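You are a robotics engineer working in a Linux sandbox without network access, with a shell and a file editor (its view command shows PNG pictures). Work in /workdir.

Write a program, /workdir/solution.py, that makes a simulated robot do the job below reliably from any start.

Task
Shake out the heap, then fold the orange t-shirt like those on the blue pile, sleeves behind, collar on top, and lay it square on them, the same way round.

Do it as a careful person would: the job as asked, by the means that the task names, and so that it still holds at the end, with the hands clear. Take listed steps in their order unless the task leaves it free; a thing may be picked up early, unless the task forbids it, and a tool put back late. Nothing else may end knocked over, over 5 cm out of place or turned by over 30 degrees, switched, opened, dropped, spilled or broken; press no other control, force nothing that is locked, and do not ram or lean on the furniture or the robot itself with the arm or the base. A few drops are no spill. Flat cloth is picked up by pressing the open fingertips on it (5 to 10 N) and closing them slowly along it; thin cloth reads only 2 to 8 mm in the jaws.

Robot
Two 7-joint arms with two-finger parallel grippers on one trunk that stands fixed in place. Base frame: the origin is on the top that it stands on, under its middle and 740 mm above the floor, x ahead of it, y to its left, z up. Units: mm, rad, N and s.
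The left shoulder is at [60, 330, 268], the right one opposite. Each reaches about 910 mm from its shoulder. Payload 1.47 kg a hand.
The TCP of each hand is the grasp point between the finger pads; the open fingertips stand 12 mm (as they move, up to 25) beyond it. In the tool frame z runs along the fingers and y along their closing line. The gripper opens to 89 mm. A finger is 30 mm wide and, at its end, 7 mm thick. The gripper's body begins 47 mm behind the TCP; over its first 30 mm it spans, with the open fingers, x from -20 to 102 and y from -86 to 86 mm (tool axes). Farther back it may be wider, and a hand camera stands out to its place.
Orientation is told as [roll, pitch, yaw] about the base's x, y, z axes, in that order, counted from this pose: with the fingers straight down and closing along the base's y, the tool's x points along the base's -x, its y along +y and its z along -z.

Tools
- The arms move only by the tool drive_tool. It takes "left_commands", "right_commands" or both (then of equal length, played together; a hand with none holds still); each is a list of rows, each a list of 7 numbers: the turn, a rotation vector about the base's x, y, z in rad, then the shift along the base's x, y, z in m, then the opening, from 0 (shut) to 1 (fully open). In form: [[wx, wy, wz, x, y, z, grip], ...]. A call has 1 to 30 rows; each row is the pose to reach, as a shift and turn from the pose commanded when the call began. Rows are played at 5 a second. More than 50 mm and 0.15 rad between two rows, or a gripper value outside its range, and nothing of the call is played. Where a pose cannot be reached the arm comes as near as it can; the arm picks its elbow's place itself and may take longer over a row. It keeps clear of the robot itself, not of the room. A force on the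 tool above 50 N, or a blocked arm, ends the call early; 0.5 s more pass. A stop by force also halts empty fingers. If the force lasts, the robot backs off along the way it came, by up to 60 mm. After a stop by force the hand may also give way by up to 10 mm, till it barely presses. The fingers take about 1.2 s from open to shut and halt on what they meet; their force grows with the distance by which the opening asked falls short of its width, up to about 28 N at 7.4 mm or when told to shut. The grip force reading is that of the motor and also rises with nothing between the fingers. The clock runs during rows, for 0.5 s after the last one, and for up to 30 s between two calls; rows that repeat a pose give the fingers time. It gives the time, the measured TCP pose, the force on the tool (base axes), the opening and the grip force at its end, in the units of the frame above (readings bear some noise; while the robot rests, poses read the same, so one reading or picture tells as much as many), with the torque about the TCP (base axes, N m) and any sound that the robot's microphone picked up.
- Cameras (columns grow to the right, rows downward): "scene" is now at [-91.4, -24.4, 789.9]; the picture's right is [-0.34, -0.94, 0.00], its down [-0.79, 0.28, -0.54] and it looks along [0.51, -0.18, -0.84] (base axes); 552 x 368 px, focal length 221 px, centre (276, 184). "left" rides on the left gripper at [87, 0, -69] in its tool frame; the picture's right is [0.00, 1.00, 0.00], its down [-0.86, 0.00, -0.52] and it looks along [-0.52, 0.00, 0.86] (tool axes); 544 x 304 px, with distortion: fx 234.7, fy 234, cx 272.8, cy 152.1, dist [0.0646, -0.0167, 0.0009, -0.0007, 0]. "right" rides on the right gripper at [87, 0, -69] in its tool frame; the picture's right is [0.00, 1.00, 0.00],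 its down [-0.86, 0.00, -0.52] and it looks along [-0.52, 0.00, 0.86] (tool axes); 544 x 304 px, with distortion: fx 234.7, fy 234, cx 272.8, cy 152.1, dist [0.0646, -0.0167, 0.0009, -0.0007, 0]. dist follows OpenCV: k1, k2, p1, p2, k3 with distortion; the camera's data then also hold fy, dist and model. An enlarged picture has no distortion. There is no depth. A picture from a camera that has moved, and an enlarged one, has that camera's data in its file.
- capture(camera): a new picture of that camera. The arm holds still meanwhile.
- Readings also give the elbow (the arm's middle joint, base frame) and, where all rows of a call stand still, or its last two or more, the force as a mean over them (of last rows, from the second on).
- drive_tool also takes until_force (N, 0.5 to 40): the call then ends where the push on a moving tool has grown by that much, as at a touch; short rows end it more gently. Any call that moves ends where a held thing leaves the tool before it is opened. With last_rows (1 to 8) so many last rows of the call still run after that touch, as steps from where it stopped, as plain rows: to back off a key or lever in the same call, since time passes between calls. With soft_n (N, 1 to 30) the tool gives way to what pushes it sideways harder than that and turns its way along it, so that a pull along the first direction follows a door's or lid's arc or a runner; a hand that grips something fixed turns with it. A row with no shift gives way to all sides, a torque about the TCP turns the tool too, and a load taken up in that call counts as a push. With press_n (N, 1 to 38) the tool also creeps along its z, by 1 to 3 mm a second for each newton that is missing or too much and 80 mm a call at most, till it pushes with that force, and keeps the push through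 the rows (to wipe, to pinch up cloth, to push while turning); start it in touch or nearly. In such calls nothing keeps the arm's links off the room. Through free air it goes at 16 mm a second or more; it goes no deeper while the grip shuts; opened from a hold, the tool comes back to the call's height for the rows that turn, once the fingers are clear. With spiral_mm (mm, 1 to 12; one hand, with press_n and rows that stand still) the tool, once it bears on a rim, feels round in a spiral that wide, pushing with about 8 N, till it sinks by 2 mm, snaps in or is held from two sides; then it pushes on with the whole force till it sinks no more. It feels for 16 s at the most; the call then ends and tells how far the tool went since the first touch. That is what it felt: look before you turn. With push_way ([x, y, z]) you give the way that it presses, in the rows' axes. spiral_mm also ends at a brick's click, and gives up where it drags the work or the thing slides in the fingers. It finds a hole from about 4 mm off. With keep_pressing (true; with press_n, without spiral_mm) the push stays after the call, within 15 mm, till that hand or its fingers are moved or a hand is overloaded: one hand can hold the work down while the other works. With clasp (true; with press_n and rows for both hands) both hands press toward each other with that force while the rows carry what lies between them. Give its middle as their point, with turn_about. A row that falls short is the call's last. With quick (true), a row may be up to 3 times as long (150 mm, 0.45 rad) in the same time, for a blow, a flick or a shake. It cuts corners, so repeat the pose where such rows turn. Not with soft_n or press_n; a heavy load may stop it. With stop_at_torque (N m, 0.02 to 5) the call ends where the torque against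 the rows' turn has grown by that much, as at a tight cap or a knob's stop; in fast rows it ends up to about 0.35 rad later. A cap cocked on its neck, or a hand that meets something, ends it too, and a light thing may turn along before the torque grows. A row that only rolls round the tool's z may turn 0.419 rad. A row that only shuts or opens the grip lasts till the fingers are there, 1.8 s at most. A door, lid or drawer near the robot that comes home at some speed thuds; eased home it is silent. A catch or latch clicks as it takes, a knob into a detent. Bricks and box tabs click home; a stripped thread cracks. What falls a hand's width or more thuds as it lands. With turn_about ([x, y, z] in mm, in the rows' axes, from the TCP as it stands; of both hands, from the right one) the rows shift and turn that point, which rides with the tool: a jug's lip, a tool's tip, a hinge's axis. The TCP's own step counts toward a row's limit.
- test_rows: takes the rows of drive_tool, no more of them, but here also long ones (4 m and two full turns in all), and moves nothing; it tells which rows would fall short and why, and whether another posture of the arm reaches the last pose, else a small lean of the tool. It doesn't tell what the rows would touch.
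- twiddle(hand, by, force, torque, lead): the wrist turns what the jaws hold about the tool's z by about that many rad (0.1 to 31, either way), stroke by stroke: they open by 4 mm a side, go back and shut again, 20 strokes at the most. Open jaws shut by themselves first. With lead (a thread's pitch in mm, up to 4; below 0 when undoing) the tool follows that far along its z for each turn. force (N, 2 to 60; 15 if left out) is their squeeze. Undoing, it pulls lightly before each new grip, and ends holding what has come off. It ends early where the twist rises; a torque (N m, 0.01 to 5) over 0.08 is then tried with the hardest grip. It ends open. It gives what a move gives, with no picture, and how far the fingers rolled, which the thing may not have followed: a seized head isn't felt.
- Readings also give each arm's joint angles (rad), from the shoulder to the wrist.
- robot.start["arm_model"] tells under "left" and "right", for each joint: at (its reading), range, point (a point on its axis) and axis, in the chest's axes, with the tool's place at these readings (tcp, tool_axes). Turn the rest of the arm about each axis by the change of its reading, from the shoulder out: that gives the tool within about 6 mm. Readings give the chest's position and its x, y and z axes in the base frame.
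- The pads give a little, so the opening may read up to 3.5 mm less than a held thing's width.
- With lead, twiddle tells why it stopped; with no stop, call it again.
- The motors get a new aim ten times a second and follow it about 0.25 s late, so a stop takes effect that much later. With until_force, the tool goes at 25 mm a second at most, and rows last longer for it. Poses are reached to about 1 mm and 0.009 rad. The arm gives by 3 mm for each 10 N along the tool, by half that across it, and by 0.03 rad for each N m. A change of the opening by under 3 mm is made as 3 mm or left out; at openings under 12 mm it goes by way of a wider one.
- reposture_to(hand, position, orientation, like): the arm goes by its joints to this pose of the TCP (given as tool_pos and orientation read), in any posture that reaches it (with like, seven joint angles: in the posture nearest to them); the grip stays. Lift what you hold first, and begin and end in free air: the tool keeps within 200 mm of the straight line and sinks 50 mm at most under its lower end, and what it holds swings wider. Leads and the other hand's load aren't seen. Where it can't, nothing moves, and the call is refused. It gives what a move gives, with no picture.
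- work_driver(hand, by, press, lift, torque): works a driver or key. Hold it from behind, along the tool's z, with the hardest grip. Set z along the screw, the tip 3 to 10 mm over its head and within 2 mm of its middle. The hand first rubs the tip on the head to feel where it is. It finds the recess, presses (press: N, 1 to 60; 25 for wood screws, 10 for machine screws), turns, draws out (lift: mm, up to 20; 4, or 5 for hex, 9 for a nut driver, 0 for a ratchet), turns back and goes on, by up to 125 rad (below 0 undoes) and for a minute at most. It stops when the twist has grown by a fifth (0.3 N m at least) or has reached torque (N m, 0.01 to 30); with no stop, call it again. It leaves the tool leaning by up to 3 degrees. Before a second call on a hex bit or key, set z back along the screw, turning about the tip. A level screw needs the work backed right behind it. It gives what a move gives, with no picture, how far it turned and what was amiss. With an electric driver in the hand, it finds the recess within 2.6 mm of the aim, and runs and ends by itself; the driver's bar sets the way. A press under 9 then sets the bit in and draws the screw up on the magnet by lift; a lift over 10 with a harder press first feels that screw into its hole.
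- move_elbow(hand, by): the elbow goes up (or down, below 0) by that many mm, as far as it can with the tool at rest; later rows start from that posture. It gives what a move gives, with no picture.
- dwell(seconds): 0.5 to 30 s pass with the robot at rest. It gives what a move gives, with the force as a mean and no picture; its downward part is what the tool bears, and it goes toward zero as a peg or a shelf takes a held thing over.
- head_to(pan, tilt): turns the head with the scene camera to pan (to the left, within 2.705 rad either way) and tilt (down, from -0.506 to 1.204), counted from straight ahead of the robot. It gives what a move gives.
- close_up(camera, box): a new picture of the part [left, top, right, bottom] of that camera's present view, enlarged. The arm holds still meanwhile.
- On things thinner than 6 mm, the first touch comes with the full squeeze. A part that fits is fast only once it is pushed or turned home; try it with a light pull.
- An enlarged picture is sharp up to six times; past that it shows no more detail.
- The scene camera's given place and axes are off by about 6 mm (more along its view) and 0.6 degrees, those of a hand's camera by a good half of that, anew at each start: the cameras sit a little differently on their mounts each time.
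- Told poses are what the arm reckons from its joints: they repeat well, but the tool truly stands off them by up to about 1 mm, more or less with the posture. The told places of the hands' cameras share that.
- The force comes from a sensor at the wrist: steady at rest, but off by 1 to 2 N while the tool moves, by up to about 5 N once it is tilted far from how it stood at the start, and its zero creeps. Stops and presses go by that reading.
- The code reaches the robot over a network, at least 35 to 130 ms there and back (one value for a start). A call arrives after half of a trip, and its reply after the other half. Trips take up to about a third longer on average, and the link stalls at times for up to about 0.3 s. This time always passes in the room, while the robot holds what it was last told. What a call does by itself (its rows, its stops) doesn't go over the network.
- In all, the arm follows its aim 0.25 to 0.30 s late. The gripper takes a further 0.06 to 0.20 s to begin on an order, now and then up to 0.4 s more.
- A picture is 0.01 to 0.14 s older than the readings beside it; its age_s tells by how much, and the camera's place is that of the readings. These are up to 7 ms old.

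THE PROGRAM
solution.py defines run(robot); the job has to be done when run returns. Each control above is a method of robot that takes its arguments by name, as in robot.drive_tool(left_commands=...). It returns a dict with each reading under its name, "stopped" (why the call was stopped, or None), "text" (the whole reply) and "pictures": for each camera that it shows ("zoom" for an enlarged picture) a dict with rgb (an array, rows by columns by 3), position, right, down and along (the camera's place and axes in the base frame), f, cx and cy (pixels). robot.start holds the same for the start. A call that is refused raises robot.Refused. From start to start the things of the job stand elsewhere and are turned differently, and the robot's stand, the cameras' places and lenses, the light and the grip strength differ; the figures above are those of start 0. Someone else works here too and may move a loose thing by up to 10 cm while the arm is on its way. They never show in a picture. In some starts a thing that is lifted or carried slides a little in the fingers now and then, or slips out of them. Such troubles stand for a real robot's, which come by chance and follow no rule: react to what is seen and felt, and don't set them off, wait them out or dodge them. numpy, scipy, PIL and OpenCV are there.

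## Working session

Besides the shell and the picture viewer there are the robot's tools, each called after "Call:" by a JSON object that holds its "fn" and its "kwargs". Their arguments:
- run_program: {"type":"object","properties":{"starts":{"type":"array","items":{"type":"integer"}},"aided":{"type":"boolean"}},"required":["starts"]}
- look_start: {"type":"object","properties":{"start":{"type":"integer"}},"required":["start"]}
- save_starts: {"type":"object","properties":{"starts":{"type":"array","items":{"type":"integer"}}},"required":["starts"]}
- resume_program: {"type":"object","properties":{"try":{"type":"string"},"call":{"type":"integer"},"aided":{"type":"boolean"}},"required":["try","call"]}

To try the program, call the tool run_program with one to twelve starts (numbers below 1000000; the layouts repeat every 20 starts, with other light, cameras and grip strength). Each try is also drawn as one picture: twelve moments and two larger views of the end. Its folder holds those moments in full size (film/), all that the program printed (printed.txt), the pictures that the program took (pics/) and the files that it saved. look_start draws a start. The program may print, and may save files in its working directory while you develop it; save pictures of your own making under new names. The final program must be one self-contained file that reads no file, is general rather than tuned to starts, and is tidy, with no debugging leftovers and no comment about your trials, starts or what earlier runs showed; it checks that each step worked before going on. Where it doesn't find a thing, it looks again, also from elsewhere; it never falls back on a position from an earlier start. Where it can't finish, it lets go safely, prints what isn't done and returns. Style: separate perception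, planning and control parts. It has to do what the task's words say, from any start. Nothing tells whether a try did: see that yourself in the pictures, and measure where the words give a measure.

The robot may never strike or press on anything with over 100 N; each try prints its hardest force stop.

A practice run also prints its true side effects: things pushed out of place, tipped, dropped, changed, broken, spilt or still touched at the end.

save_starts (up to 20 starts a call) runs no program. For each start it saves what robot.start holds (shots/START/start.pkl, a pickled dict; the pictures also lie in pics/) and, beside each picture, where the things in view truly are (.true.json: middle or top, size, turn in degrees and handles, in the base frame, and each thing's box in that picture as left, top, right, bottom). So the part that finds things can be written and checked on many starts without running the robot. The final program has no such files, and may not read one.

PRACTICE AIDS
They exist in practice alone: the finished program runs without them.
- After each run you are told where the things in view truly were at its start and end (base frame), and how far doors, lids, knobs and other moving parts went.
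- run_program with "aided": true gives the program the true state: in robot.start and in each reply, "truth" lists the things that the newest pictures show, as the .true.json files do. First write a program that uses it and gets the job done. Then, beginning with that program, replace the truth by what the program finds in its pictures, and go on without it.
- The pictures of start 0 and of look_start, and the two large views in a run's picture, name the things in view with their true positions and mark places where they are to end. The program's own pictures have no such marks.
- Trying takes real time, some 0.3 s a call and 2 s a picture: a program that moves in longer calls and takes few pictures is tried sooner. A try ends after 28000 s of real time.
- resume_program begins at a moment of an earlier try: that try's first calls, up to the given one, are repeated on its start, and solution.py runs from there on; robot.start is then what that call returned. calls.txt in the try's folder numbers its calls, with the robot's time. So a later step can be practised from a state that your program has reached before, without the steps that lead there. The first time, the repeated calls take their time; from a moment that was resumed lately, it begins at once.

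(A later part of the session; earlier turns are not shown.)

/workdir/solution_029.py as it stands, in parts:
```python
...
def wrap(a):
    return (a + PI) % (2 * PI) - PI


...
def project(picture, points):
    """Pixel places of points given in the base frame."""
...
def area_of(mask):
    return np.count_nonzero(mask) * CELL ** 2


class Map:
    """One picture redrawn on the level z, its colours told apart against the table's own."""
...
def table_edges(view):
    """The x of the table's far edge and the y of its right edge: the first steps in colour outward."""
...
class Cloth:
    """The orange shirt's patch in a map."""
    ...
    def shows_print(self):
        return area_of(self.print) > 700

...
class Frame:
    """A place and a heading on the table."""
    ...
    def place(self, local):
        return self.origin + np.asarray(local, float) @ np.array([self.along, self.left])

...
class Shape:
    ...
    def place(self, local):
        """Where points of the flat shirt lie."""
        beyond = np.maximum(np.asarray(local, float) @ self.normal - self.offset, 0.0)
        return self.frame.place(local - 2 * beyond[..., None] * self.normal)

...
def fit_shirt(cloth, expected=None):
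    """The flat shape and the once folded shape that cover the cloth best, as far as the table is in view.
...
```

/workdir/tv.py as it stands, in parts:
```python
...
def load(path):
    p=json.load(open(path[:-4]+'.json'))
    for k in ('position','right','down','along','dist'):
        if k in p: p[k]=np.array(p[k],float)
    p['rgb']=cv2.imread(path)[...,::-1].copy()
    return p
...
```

View /workdir/j029.png

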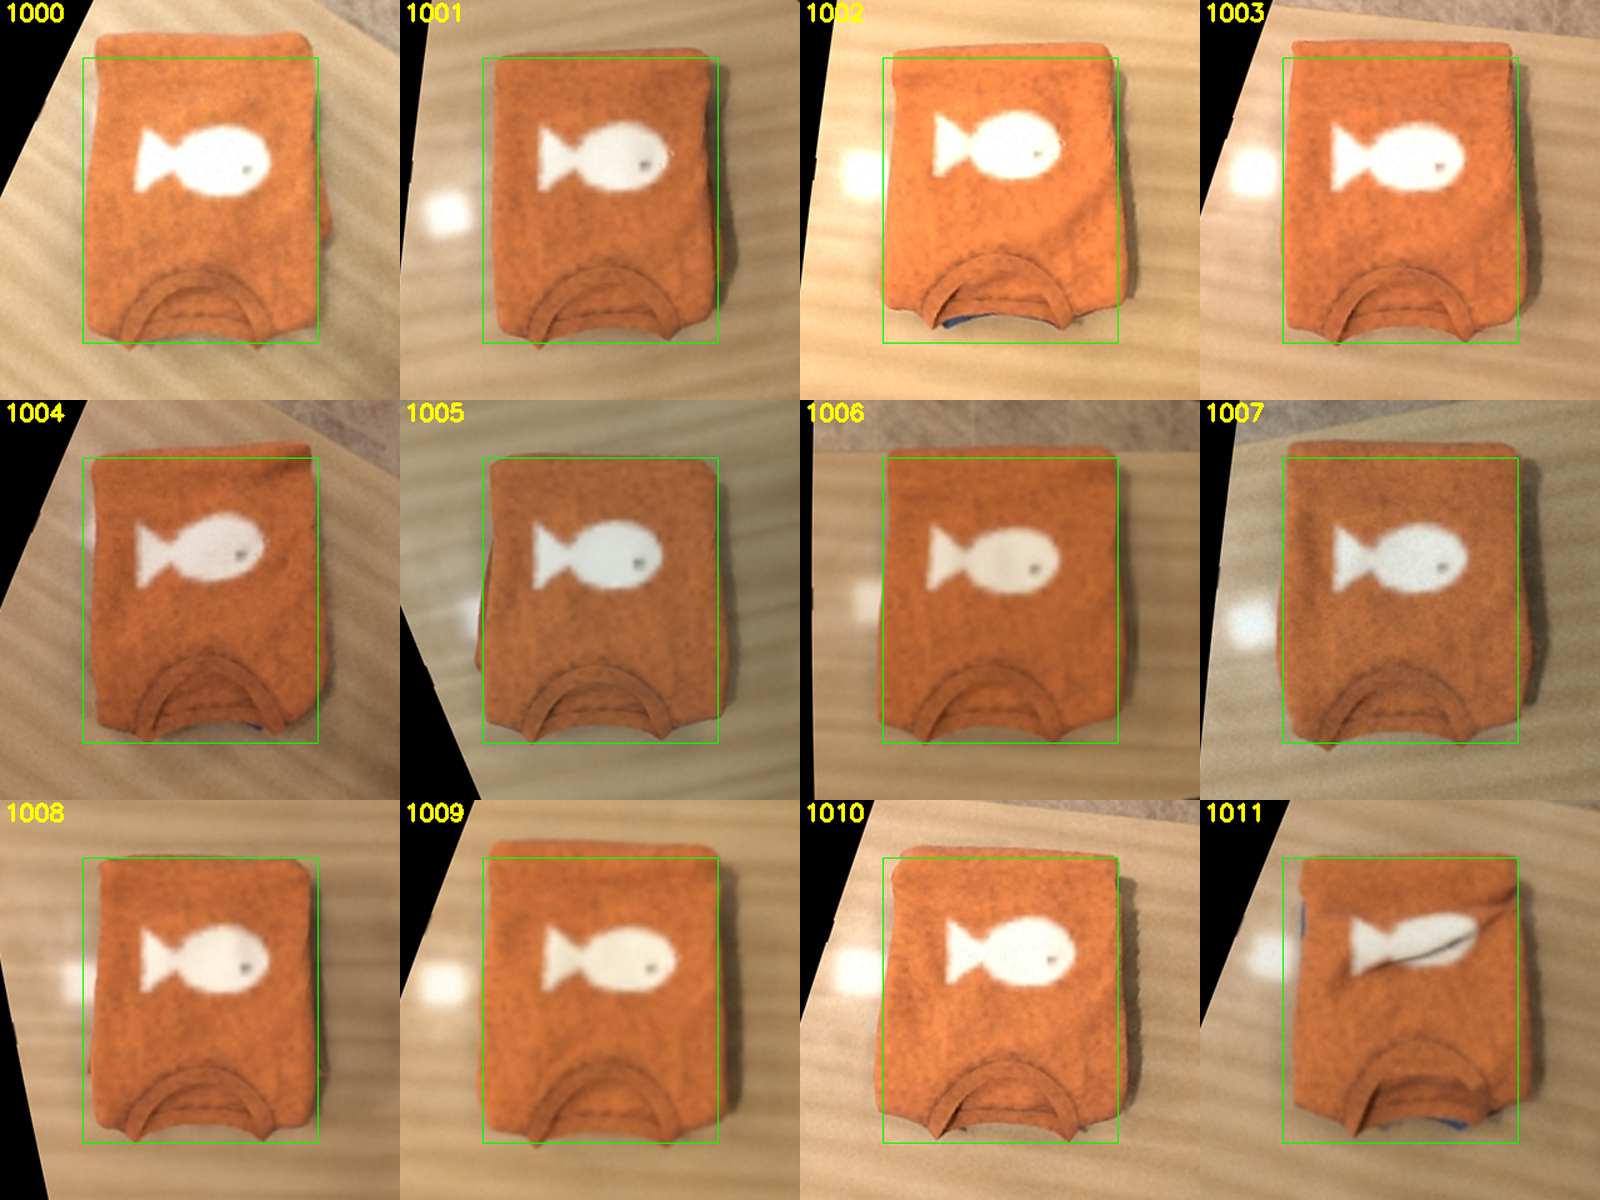

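```bash
cd /workdir && ls runs/029_start1011/pics/*.png | sed 's/.*\///' | tr '\n' ' '; echo; tail -90 runs/029_start1011/calls.txt | cut -c1-120
```

```text
000_left.png 000_right.png 000_scene.png 006_scene.png 007_zoom.png 008_scene.png 011_left.png 015_left.png 019_left.png 022_scene.png 023_zoom.png 026_right.png 032_left.png 033_right.png 052_scene.png 053_zoom.png 058_left.png 059_right.png 076_scene.png 077_zoom.png 082_left.png 083_right.png 100_scene.png 101_zoom.png 106_left.png 107_right.png 123_scene.png 124_zoom.png 128_left.png 129_right.png 144_scene.png 145_zoom.png 156_scene.png 157_zoom.png 168_scene.png 169_zoom.png 173_left.png 174_right.png 183_scene.png 184_zoom.png 195_scene.png 196_zoom.png 200_left.png 201_right.png 210_scene.png 211_zoom.png 215_left.png 216_right.png 225_scene.png 226_zoom.png 227_scene.png 230_left.png 233_left.png 236_left.png 241_left.png 242_right.png 246_scene.png 255_left.png 259_left.png 
138 279.1 s reposture_to
139 279.9 s drive_tool
140 280.1 s capture
141 280.2 s close_up
142 283.4 s reposture_to
143 285.2 s reposture_to
144 286.7 s drive_tool
145 286.8 s capture
146 286.9 s capture
147 288.4 s drive_tool
148 296.9 s drive_tool
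149 299.9 s drive_tool
150 302.4 s drive_tool
151 304.9 s reposture_to
152 307.6 s reposture_to
153 309.2 s drive_tool
154 309.4 s capture
155 309.5 s close_up
156 312.4 s reposture_to
157 314.5 s reposture_to
158 315.9 s drive_tool
159 317.4 s drive_tool
160 319.6 s drive_tool
161 320.8 s drive_tool
162 323.5 s reposture_to
163 326.0 s reposture_to
164 327.7 s drive_tool
165 327.8 s capture
166 328.0 s close_up
167 332.4 s reposture_to
168 335.3 s reposture_to
169 336.7 s drive_tool
170 336.8 s capture
171 337.0 s capture
172 338.5 s drive_tool
173 342.9 s drive_tool
174 345.3 s drive_tool
175 347.8 s drive_tool
176 350.8 s reposture_to
177 353.9 s reposture_to
178 355.6 s drive_tool
179 355.8 s capture
180 355.9 s close_up
181 359.6 s reposture_to
182 363.4 s reposture_to
183 364.8 s drive_tool
184 364.9 s capture
185 365.1 s capture
186 366.6 s drive_tool
187 371.7 s drive_tool
188 375.7 s drive_tool
189 378.1 s drive_tool
190 380.8 s reposture_to
191 382.8 s reposture_to
192 384.4 s drive_tool
193 384.5 s capture
194 384.7 s close_up
195 384.9 s capture
196 386.4 s reposture_to
197 388.1 s drive_tool
198 388.2 s capture
199 389.6 s reposture_to
200 390.9 s drive_tool
201 391.0 s capture
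202 396.4 s reposture_to
203 397.6 s drive_tool
204 397.8 s capture
205 399.5 s reposture_to
206 405.1 s reposture_to
207 406.6 s drive_tool
208 406.7 s capture
209 406.9 s capture
210 408.4 s drive_tool
211 412.8 s drive_tool
212 415.5 s drive_tool
213 415.6 s capture
214 419.5 s drive_tool
215 423.4 s drive_tool
216 426.6 s drive_tool
217 429.0 s reposture_to
218 432.2 s reposture_to
219 433.8 s drive_tool
220 436.0 s reposture_to
221 437.3 s drive_tool
222 437.4 s capture
223 442.8 s reposture_to
224 444.0 s drive_tool
225 444.1 s capture
226 445.5 s reposture_to
227 446.3 s drive_tool
```

View /workdir/runs/029_start1011/film.png

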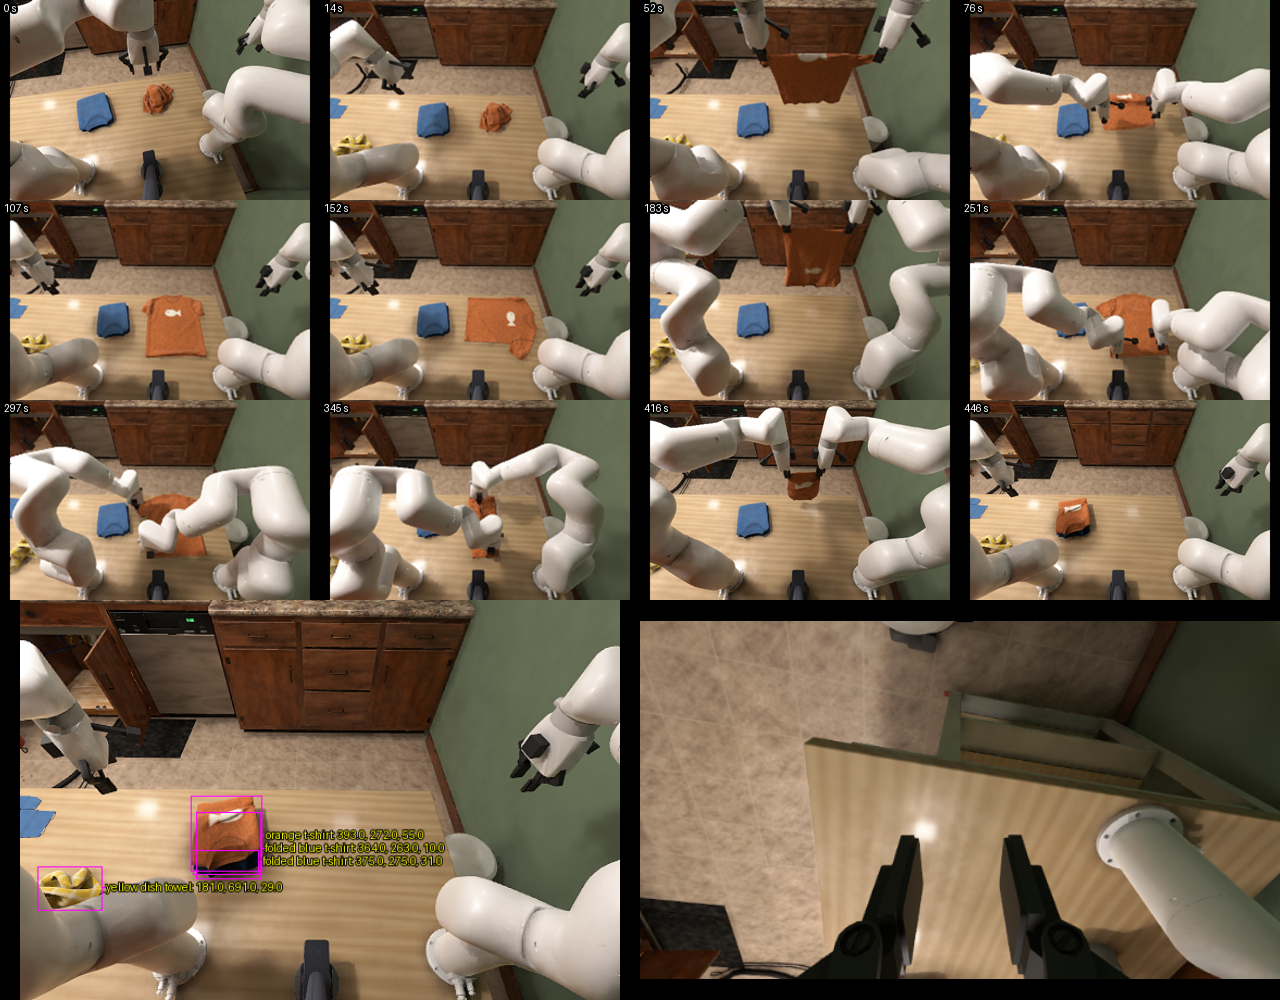

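```bash
cd /workdir && cat > stages.py <<'EOF'
import sys,glob,cv2,numpy as np,tv
import solution_029 as S
rows=[]
for d in sys.argv[3:]:
    n=int(sys.argv[2])
    fs=sorted(glob.glob(d+'/pics/*_zoom.png'),key=lambda f:int(f.split('/')[-1].split('_')[0]))[-n:]
    t=[]
    for f in fs:
        im=tv.top(tv.load(f),x0=130,x1=650,y0=-400,y1=200,res=2.0,z=5)[...,::-1].copy()
        cv2.putText(im,d[-4:]+' '+f.split('/')[-1][:3],(2,14),0,0.5,(0,255,255),1); t.append(im)
    while len(t)<n: t.insert(0,t[0]*0)
    rows.append(np.hstack(t))
cv2.imwrite(sys.argv[1],np.vstack(rows))
EOF
python3 stages.py s1.png 6 runs/029_start1011 runs/029_start1010 runs/029_start1009
python3 - <<'EOF'
import cv2,numpy as np,tv
import solution_029 as S
t=[]
for d,n in(('1011','246'),('1010','246'),('1009','246'),('1005','246')):
    p=tv.load(f'runs/029_start{d}/pics/{n}_scene.png')
    u=S.project(p,np.array([[480,-100,200.]]))[0].astype(int)
    t.append(cv2.resize(p['rgb'][u[1]-60:u[1]+60,u[0]-60:u[0]+60,::-1],(450,450),interpolation=cv2.INTER_CUBIC))
a=[cv2.resize(cv2.imread(f'runs/029_start1011/pics/{n}.png'),(900,503)) for n in('241_left','242_right')]
cv2.imwrite('s2.png',np.vstack([np.hstack(t),np.hstack(a)]))
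EOF
```

```text
Traceback (most recent call last):
  File "<stdin>", line 5, in <module>
  File "/workdir/tv.py", line 4, in load
    p=json.load(open(path[:-4]+'.json'))
                ~~~~^^^^^^^^^^^^^^^^^^^
FileNotFoundError: [Errno 2] No such file or directory: 'runs/029_start1009/pics/246_scene.json'
```

View /workdir/s1.png

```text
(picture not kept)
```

View /workdir/s2.png

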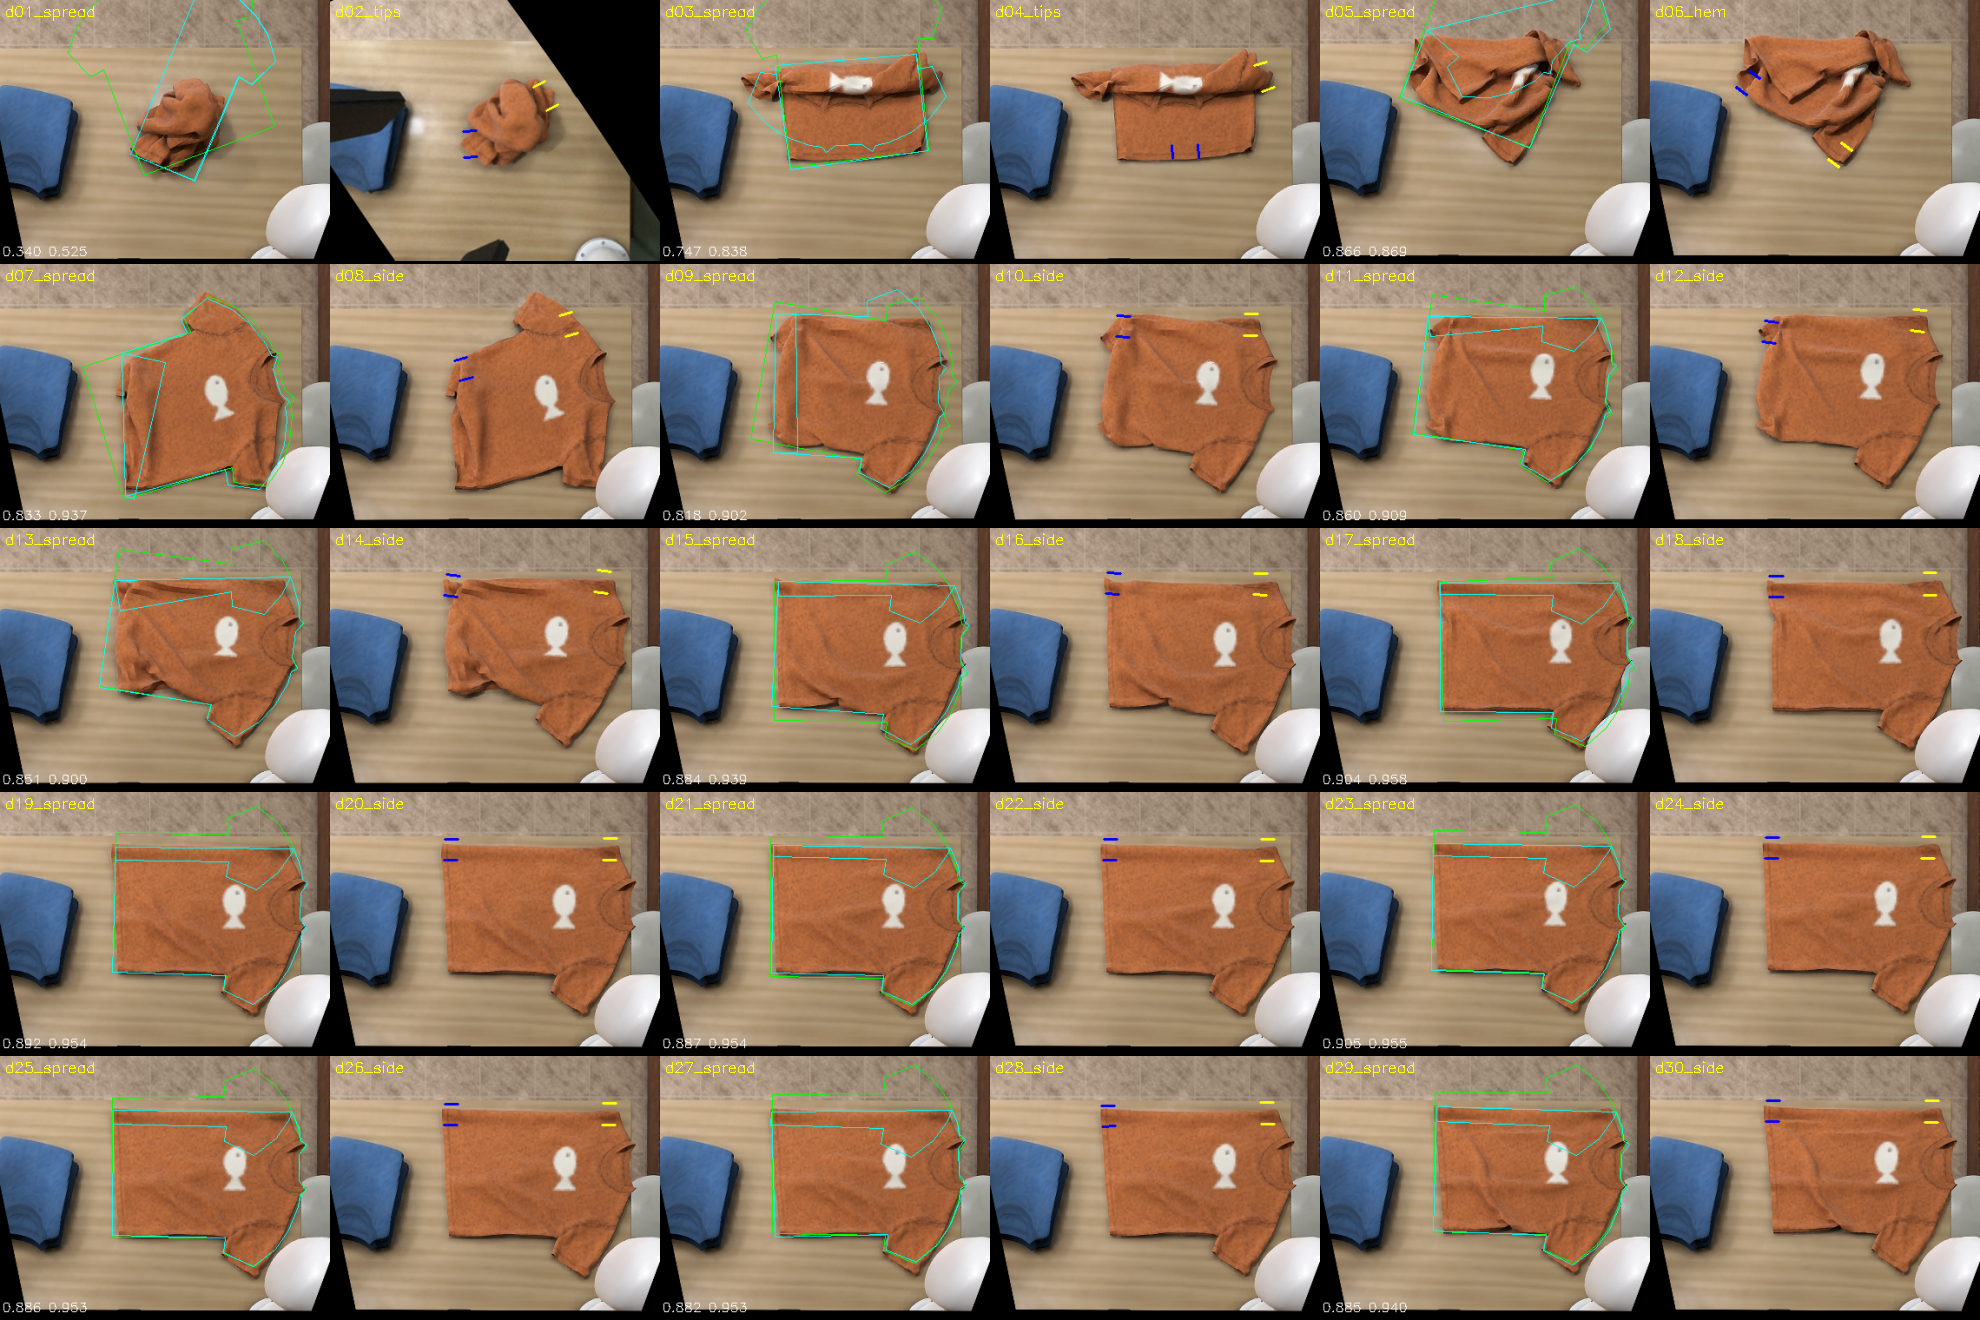

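```bash
cd /workdir && python3 - <<'EOF'
import cv2,numpy as np,tv
t=[]
for n in ('053','077','101','124','145','157'):
    im=tv.top(tv.load(f'runs/029_start1011/pics/{n}_zoom.png'),x0=130,x1=650,y0=-400,y1=200,res=1.0,z=5)[...,::-1].copy()
    cv2.putText(im,n,(2,18),0,0.7,(0,255,255),2); t.append(im)
cv2.imwrite('s3.png',np.vstack([np.hstack(t[:3]),np.hstack(t[3:])]))
EOF
```

```text
(no output)
```

View /workdir/s3.png

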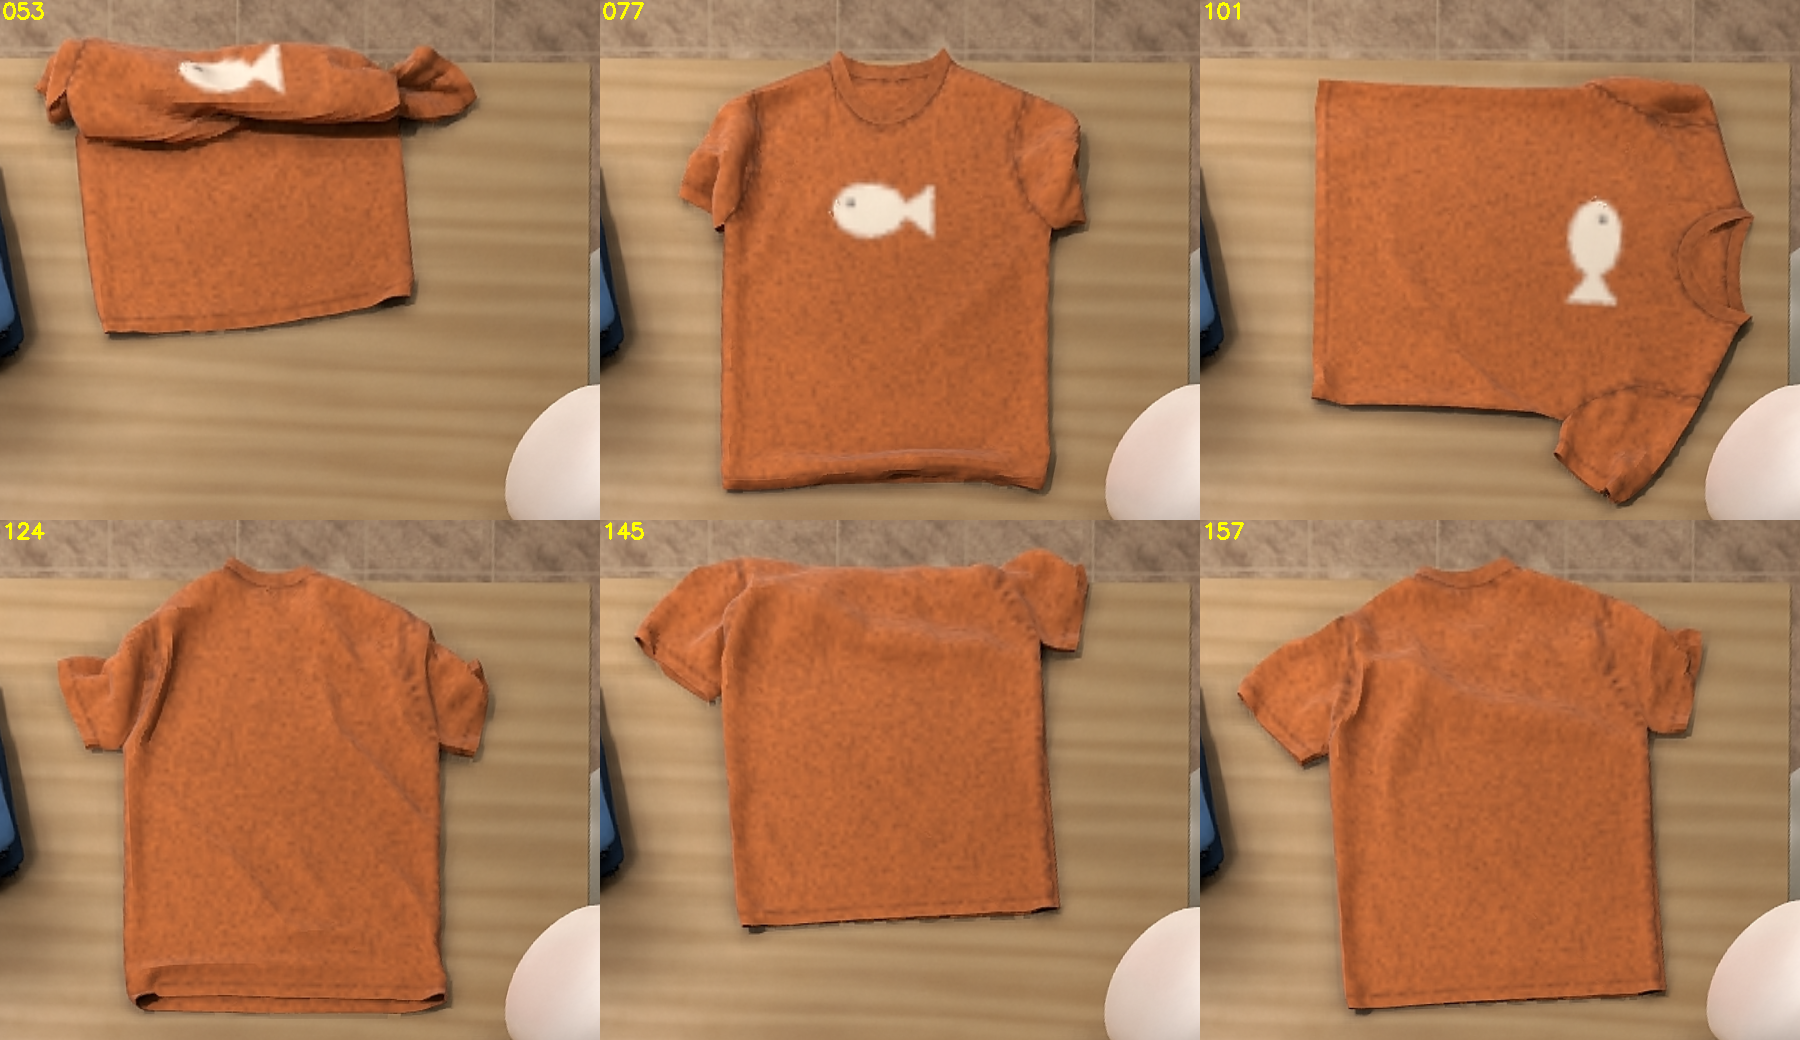

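```bash
cd /workdir && python3 - <<'EOF'
import glob,cv2,numpy as np,re
t=[]
for d in sorted(glob.glob('runs/0[12][0-9]_*')):
    fs=sorted(glob.glob(d+'/d*_result.png'),key=lambda f:int(re.search(r'/d(\d+)_',f)[1]))
    if not fs: continue
    im=cv2.imread(fs[0])
    im=cv2.resize(im[10:310,70:330],(156,180),interpolation=cv2.INTER_AREA); cv2.putText(im,d[5:8]+'_'+d.split('start')[1],(2,12),0,0.42,(0,255,255),1); t.append(im)
print(len(t))
while len(t)%12: t.append(t[0]*0)
cv2.imwrite('s4.png',np.vstack([np.hstack(t[k:k+12]) for k in range(0,len(t),12)]))
EOF
```

```text
56
```

View /workdir/s4.png

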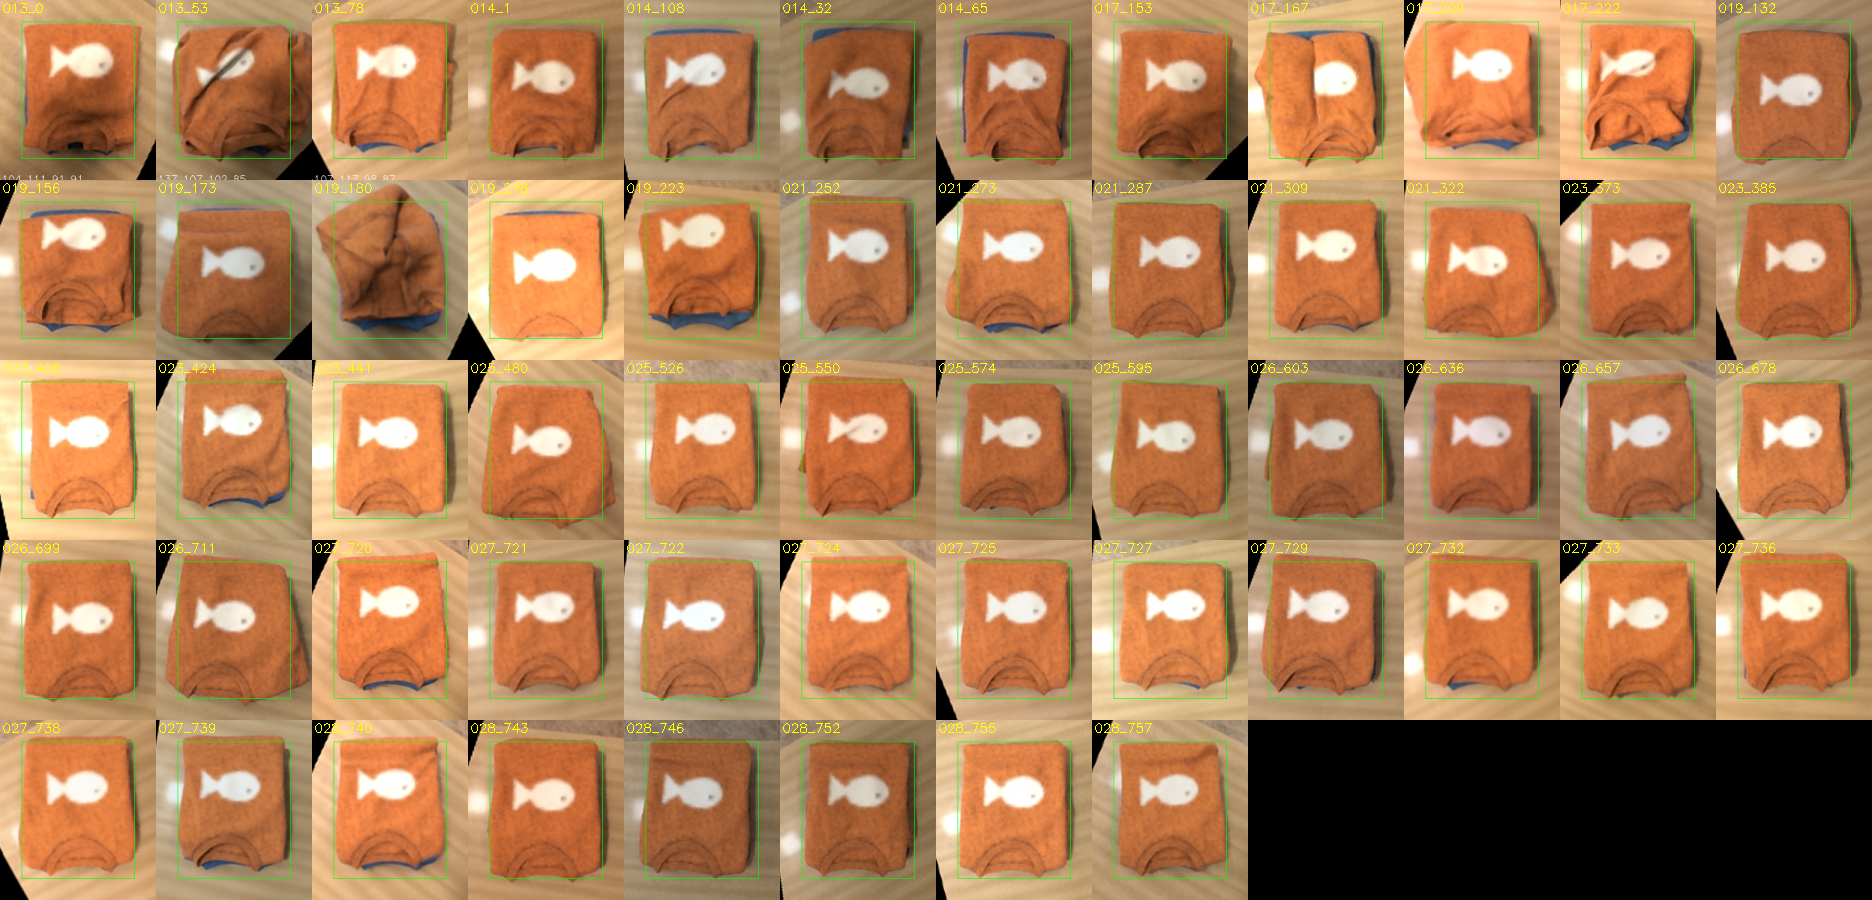

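```bash
cd /workdir && cat > flatset.py <<'EOF'
import glob,re,pickle,cv2,numpy as np,tv,sys
from multiprocessing import Pool
import solution_029 as S
def num(f): return int(f.split('/')[-1].split('_')[0])
def one(d):
    zs=sorted(glob.glob(d+'/pics/*_zoom.png'),key=num); out=[]
    try: edges=S.table_edges(S.Map(tv.load(zs[0]),0))
    except Exception as e: return d,[]
    for f in zs[1:16]:
        try:
            p=tv.load(f); m=S.Map(p,5); c=S.Cloth(m,edges); flat,fold=S.fit_shirt(c,0.0)
        except S.Trouble: continue
        if flat.score>0.9 and not c.shows_print() and abs(S.wrap(flat.frame.angle))<0.25:
            out.append((f,flat.score,flat.frame.origin,flat.frame.angle,edges))
        elif out and S.area_of(c.mask)<125000: break
    return d,out
if __name__=='__main__':
    ds=[d for d in sorted(glob.glob('runs/02[1-9]_*')+glob.glob('runs/03[0-9]_*')) if glob.glob(d+'/d*_result.png') or d[5:8]>='029']
    r=Pool(6).map(one,ds); pickle.dump(r,open('flatset.pkl','wb'))
    for d,o in r: print(d,[(num(x[0]),round(x[1],3)) for x in o])
EOF
OMP_NUM_THREADS=1 python3 flatset.py
```

```text
runs/021_start252 [(80, np.float64(0.946)), (104, np.float64(0.976)), (117, np.float64(0.975))]
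runs/021_start273 [(55, np.float64(0.92)), (104, np.float64(0.969)), (118, np.float64(0.964))]
runs/021_start287 [(127, np.float64(0.911)), (150, np.float64(0.973)), (163, np.float64(0.966))]
runs/021_start309 [(128, np.float64(0.928)), (151, np.float64(0.967)), (164, np.float64(0.959)), (177, np.float64(0.962))]
runs/021_start322 [(178, np.float64(0.934)), (191, np.float64(0.941))]
runs/023_start373 [(57, np.float64(0.921)), (108, np.float64(0.979)), (122, np.float64(0.977)), (123, np.float64(0.977)), (136, np.float64(0.979)), (137, np.float64(0.979))]
runs/023_start385 [(128, np.float64(0.94)), (151, np.float64(0.938)), (164, np.float64(0.948)), (186, np.float64(0.95)), (199, np.float64(0.946)), (221, np.float64(0.963)), (234, np.float64(0.948)), (235, np.float64(0.948)), (247, np.float64(0.959)), (268, np.float64(0.943)), (289, np.float64(0.965))]
runs/023_start408 [(81, np.float64(0.935)), (105, np.float64(0.978)), (119, np.float64(0.965)), (120, np.float64(0.965)), (134, np.float64(0.96)), (135, np.float64(0.958))]
runs/023_start424 [(55, np.float64(0.925)), (81, np.float64(0.911)), (105, np.float64(0.978)), (119, np.float64(0.968)), (120, np.float64(0.969)), (133, np.float64(0.95)), (156, np.float64(0.937)), (178, np.float64(0.977)), (191, np.float64(0.974)), (192, np.float64(0.974)), (205, np.float64(0.962)), (206, np.float64(0.961))]
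runs/023_start441 [(56, np.float64(0.923)), (81, np.float64(0.905)), (105, np.float64(0.984)), (119, np.float64(0.98)), (142, np.float64(0.988)), (155, np.float64(0.978)), (168, np.float64(0.98)), (181, np.float64(0.978)), (182, np.float64(0.977)), (195, np.float64(0.963)), (196, np.float64(0.963))]
runs/025_start480 [(80, np.float64(0.94)), (104, np.float64(0.978)), (118, np.float64(0.976)), (119, np.float64(0.976)), (140, np.float64(0.955)), (141, np.float64(0.955))]
runs/025_start526 [(82, np.float64(0.941)), (106, np.float64(0.973)), (120, np.float64(0.97)), (133, np.float64(0.97)), (134, np.float64(0.97)), (155, np.float64(0.925)), (177, np.float64(0.927)), (199, np.float64(0.975)), (212, np.float64(0.975)), (225, np.float64(0.974)), (226, np.float64(0.974)), (246, np.float64(0.952)), (247, np.float64(0.952))]
runs/025_start550 [(150, np.float64(0.972)), (163, np.float64(0.953)), (164, np.float64(0.953)), (185, np.float64(0.95)), (198, np.float64(0.953)), (199, np.float64(0.953))]
runs/025_start574 [(106, np.float64(0.947)), (120, np.float64(0.965)), (133, np.float64(0.965)), (146, np.float64(0.966)), (147, np.float64(0.966)), (168, np.float64(0.947)), (169, np.float64(0.946))]
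runs/025_start595 [(80, np.float64(0.906)), (105, np.float64(0.983)), (119, np.float64(0.979)), (133, np.float64(0.977)), (134, np.float64(0.977)), (155, np.float64(0.944)), (177, np.float64(0.904)), (199, np.float64(0.979)), (212, np.float64(0.976)), (213, np.float64(0.976)), (233, np.float64(0.96)), (234, np.float64(0.961))]
runs/026_start603 [(55, np.float64(0.921)), (80, np.float64(0.933)), (105, np.float64(0.973)), (119, np.float64(0.965)), (120, np.float64(0.964)), (134, np.float64(0.966)), (135, np.float64(0.967)), (158, np.float64(0.973)), (171, np.float64(0.963)), (172, np.float64(0.963)), (185, np.float64(0.973)), (186, np.float64(0.972)), (208, np.float64(0.974)), (221, np.float64(0.964))]
runs/026_start636 [(83, np.float64(0.932)), (107, np.float64(0.976)), (121, np.float64(0.972)), (122, np.float64(0.973)), (136, np.float64(0.966)), (137, np.float64(0.967)), (160, np.float64(0.977)), (173, np.float64(0.967)), (174, np.float64(0.967)), (187, np.float64(0.962)), (188, np.float64(0.962)), (210, np.float64(0.971)), (223, np.float64(0.967))]
runs/026_start657 [(80, np.float64(0.928)), (105, np.float64(0.982)), (119, np.float64(0.97)), (120, np.float64(0.97)), (134, np.float64(0.954)), (135, np.float64(0.953)), (158, np.float64(0.975)), (171, np.float64(0.971)), (172, np.float64(0.971)), (185, np.float64(0.954)), (186, np.float64(0.954)), (208, np.float64(0.972)), (221, np.float64(0.969))]
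runs/026_start678 [(56, np.float64(0.917)), (105, np.float64(0.981)), (119, np.float64(0.975)), (120, np.float64(0.975)), (134, np.float64(0.955)), (135, np.float64(0.955)), (158, np.float64(0.97)), (171, np.float64(0.966)), (172, np.float64(0.966)), (185, np.float64(0.954)), (186, np.float64(0.954)), (208, np.float64(0.97)), (221, np.float64(0.966))]
runs/026_start699 [(110, np.float64(0.968)), (124, np.float64(0.968)), (125, np.float64(0.967)), (139, np.float64(0.954)), (140, np.float64(0.954)), (165, np.float64(0.972)), (178, np.float64(0.967)), (179, np.float64(0.966)), (192, np.float64(0.951)), (193, np.float64(0.951)), (217, np.float64(0.965)), (230, np.float64(0.966))]
runs/026_start711 [(152, np.float64(0.956)), (165, np.float64(0.941)), (166, np.float64(0.94)), (179, np.float64(0.93)), (180, np.float64(0.93)), (204, np.float64(0.974)), (217, np.float64(0.956)), (218, np.float64(0.957)), (231, np.float64(0.944)), (232, np.float64(0.944))]
runs/027_start720 [(94, np.float64(0.94)), (118, np.float64(0.975)), (132, np.float64(0.974)), (133, np.float64(0.974)), (147, np.float64(0.964)), (148, np.float64(0.965))]
runs/027_start721 [(82, np.float64(0.957)), (106, np.float64(0.984)), (120, np.float64(0.98)), (121, np.float64(0.98)), (134, np.float64(0.978)), (135, np.float64(0.977))]
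runs/027_start722 [(81, np.float64(0.945)), (105, np.float64(0.972)), (119, np.float64(0.97)), (120, np.float64(0.971)), (134, np.float64(0.968)), (135, np.float64(0.967))]
runs/027_start724 [(81, np.float64(0.961)), (105, np.float64(0.986)), (119, np.float64(0.977)), (120, np.float64(0.978)), (134, np.float64(0.964)), (135, np.float64(0.964))]
runs/027_start725 [(151, np.float64(0.957)), (164, np.float64(0.961)), (165, np.float64(0.962)), (178, np.float64(0.958)), (179, np.float64(0.958))]
runs/027_start727 [(128, np.float64(0.914)), (151, np.float64(0.976)), (164, np.float64(0.974)), (165, np.float64(0.975)), (178, np.float64(0.969)), (179, np.float64(0.965))]
runs/027_start729 [(151, np.float64(0.971)), (164, np.float64(0.971)), (165, np.float64(0.971))]
runs/027_start732 [(81, np.float64(0.96)), (105, np.float64(0.98)), (119, np.float64(0.977)), (120, np.float64(0.978)), (134, np.float64(0.975)), (149, np.float64(0.971)), (162, np.float64(0.967)), (175, np.float64(0.963)), (189, np.float64(0.964)), (190, np.float64(0.964)), (206, np.float64(0.92))]
runs/027_start733 [(80, np.float64(0.926)), (105, np.float64(0.976)), (119, np.float64(0.977)), (120, np.float64(0.977)), (134, np.float64(0.969)), (135, np.float64(0.968))]
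runs/027_start736 [(104, np.float64(0.978)), (118, np.float64(0.978)), (119, np.float64(0.979)), (132, np.float64(0.975)), (133, np.float64(0.975))]
runs/027_start738 [(105, np.float64(0.976)), (119, np.float64(0.973)), (120, np.float64(0.974))]
runs/027_start739 [(80, np.float64(0.928)), (104, np.float64(0.973)), (118, np.float64(0.974)), (119, np.float64(0.974)), (133, np.float64(0.968)), (134, np.float64(0.968))]
runs/028_start740 [(81, np.float64(0.946)), (105, np.float64(0.979)), (119, np.float64(0.971)), (120, np.float64(0.97))]
runs/028_start743 [(80, np.float64(0.933)), (104, np.float64(0.984)), (118, np.float64(0.979)), (119, np.float64(0.98)), (133, np.float64(0.972)), (134, np.float64(0.971))]
runs/028_start746 [(95, np.float64(0.934))]
runs/028_start752 [(81, np.float64(0.958)), (105, np.float64(0.974)), (119, np.float64(0.978)), (132, np.float64(0.976)), (133, np.float64(0.976)), (150, np.float64(0.932))]
runs/028_start755 [(105, np.float64(0.971)), (119, np.float64(0.965)), (120, np.float64(0.964)), (134, np.float64(0.961)), (135, np.float64(0.959))]
runs/028_start757 [(81, np.float64(0.933)), (118, np.float64(0.974)), (132, np.float64(0.969)), (133, np.float64(0.97)), (146, np.float64(0.968)), (147, np.float64(0.968))]
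runs/029_start1000 [(53, np.float64(0.907)), (91, np.float64(0.965)), (114, np.float64(0.969)), (127, np.float64(0.964)), (139, np.float64(0.965))]
runs/029_start1001 [(78, np.float64(0.934)), (101, np.float64(0.98)), (114, np.float64(0.974))]
runs/029_start1002 [(79, np.float64(0.954)), (102, np.float64(0.968)), (115, np.float64(0.973)), (127, np.float64(0.971))]
runs/029_start1003 [(78, np.float64(0.948)), (102, np.float64(0.974)), (115, np.float64(0.969)), (128, np.float64(0.964))]
runs/029_start1004 [(77, np.float64(0.919)), (100, np.float64(0.981)), (113, np.float64(0.97)), (126, np.float64(0.966))]
runs/029_start1005 [(145, np.float64(0.976)), (157, np.float64(0.959)), (169, np.float64(0.962))]
runs/029_start1006 [(55, np.float64(0.918)), (102, np.float64(0.984)), (115, np.float64(0.973))]
runs/029_start1007 [(123, np.float64(0.945)), (145, np.float64(0.986)), (157, np.float64(0.981)), (169, np.float64(0.967))]
runs/029_start1008 [(78, np.float64(0.95)), (102, np.float64(0.975)), (115, np.float64(0.97))]
runs/029_start1009 [(149, np.float64(0.952)), (161, np.float64(0.948)), (173, np.float64(0.941))]
runs/029_start1010 [(123, np.float64(0.914)), (145, np.float64(0.98)), (157, np.float64(0.969)), (169, np.float64(0.964))]
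runs/029_start1011 [(53, np.float64(0.916)), (124, np.float64(0.94)), (145, np.float64(0.971)), (157, np.float64(0.961)), (169, np.float64(0.956))]
```

```bash
cd /workdir && cat > ridge.py <<'EOF'
import pickle,cv2,numpy as np,tv,sys
import solution_029 as S
def num(f): return int(f.split('/')[-1].split('_')[0])
def inframe(x):
    f,score,o,a,edges=x; p=tv.load(f); fr=S.Frame(o,a)
    s,b=np.meshgrid(450-2*np.arange(230.),230-2*np.arange(230.),indexing='ij')
    P=fr.place(np.dstack([s,b])); uv=S.project(p,np.dstack([P,np.full(s.shape,5.)])).astype(np.float32)-0.5
    return cv2.remap(p['rgb'],uv[...,0],uv[...,1],cv2.INTER_LINEAR)
if __name__=='__main__':
    r=pickle.load(open('flatset.pkl','rb')); t=[];u=[]
    for d,o in r:
        k=[x for i,x in enumerate(o) if x[1]>0.925 and x[2][0]<215 and num(x[0])>108]
        if d[5:8] in('023','025','026','021') and not any(n in d for n in('550','711','385','287','309')): continue
        if not k: continue
        x=[y for y in k if num(y[0])>=(150 if any(n in d for n in('550','711','385','287','309','725','727','729','1005','1007','1009','1010','1011')) else 0)][0]
        im=inframe(x); L=np.log(cv2.GaussianBlur(im.astype(np.float32),(0,0),1.5)+4)
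        c=L[...,2]-L[...,0]; c=c-np.median(c[60:200,60:170]); g=L[...,1]-np.median(L[60:200,60:170,1])
        for arr,v,k_ in((t,c,700),(u,g,600)):
            a=cv2.cvtColor(np.clip(128+k_*v,0,255).astype(np.uint8),cv2.COLOR_GRAY2BGR)[:,20:210].copy(); cv2.putText(a,d.split('start')[1]+' '+str(num(x[0])),(2,224),0,0.45,(0,0,255),1); arr.append(a)
    for arr,n in((t,'s5.png'),(u,'s6.png')):
        while len(arr)%9: arr.append(arr[0]*0)
        cv2.imwrite(n,np.vstack([np.hstack(arr[k:k+9]) for k in range(0,len(arr),9)]))
EOF
python3 ridge.py
```

```text
(no output)
```

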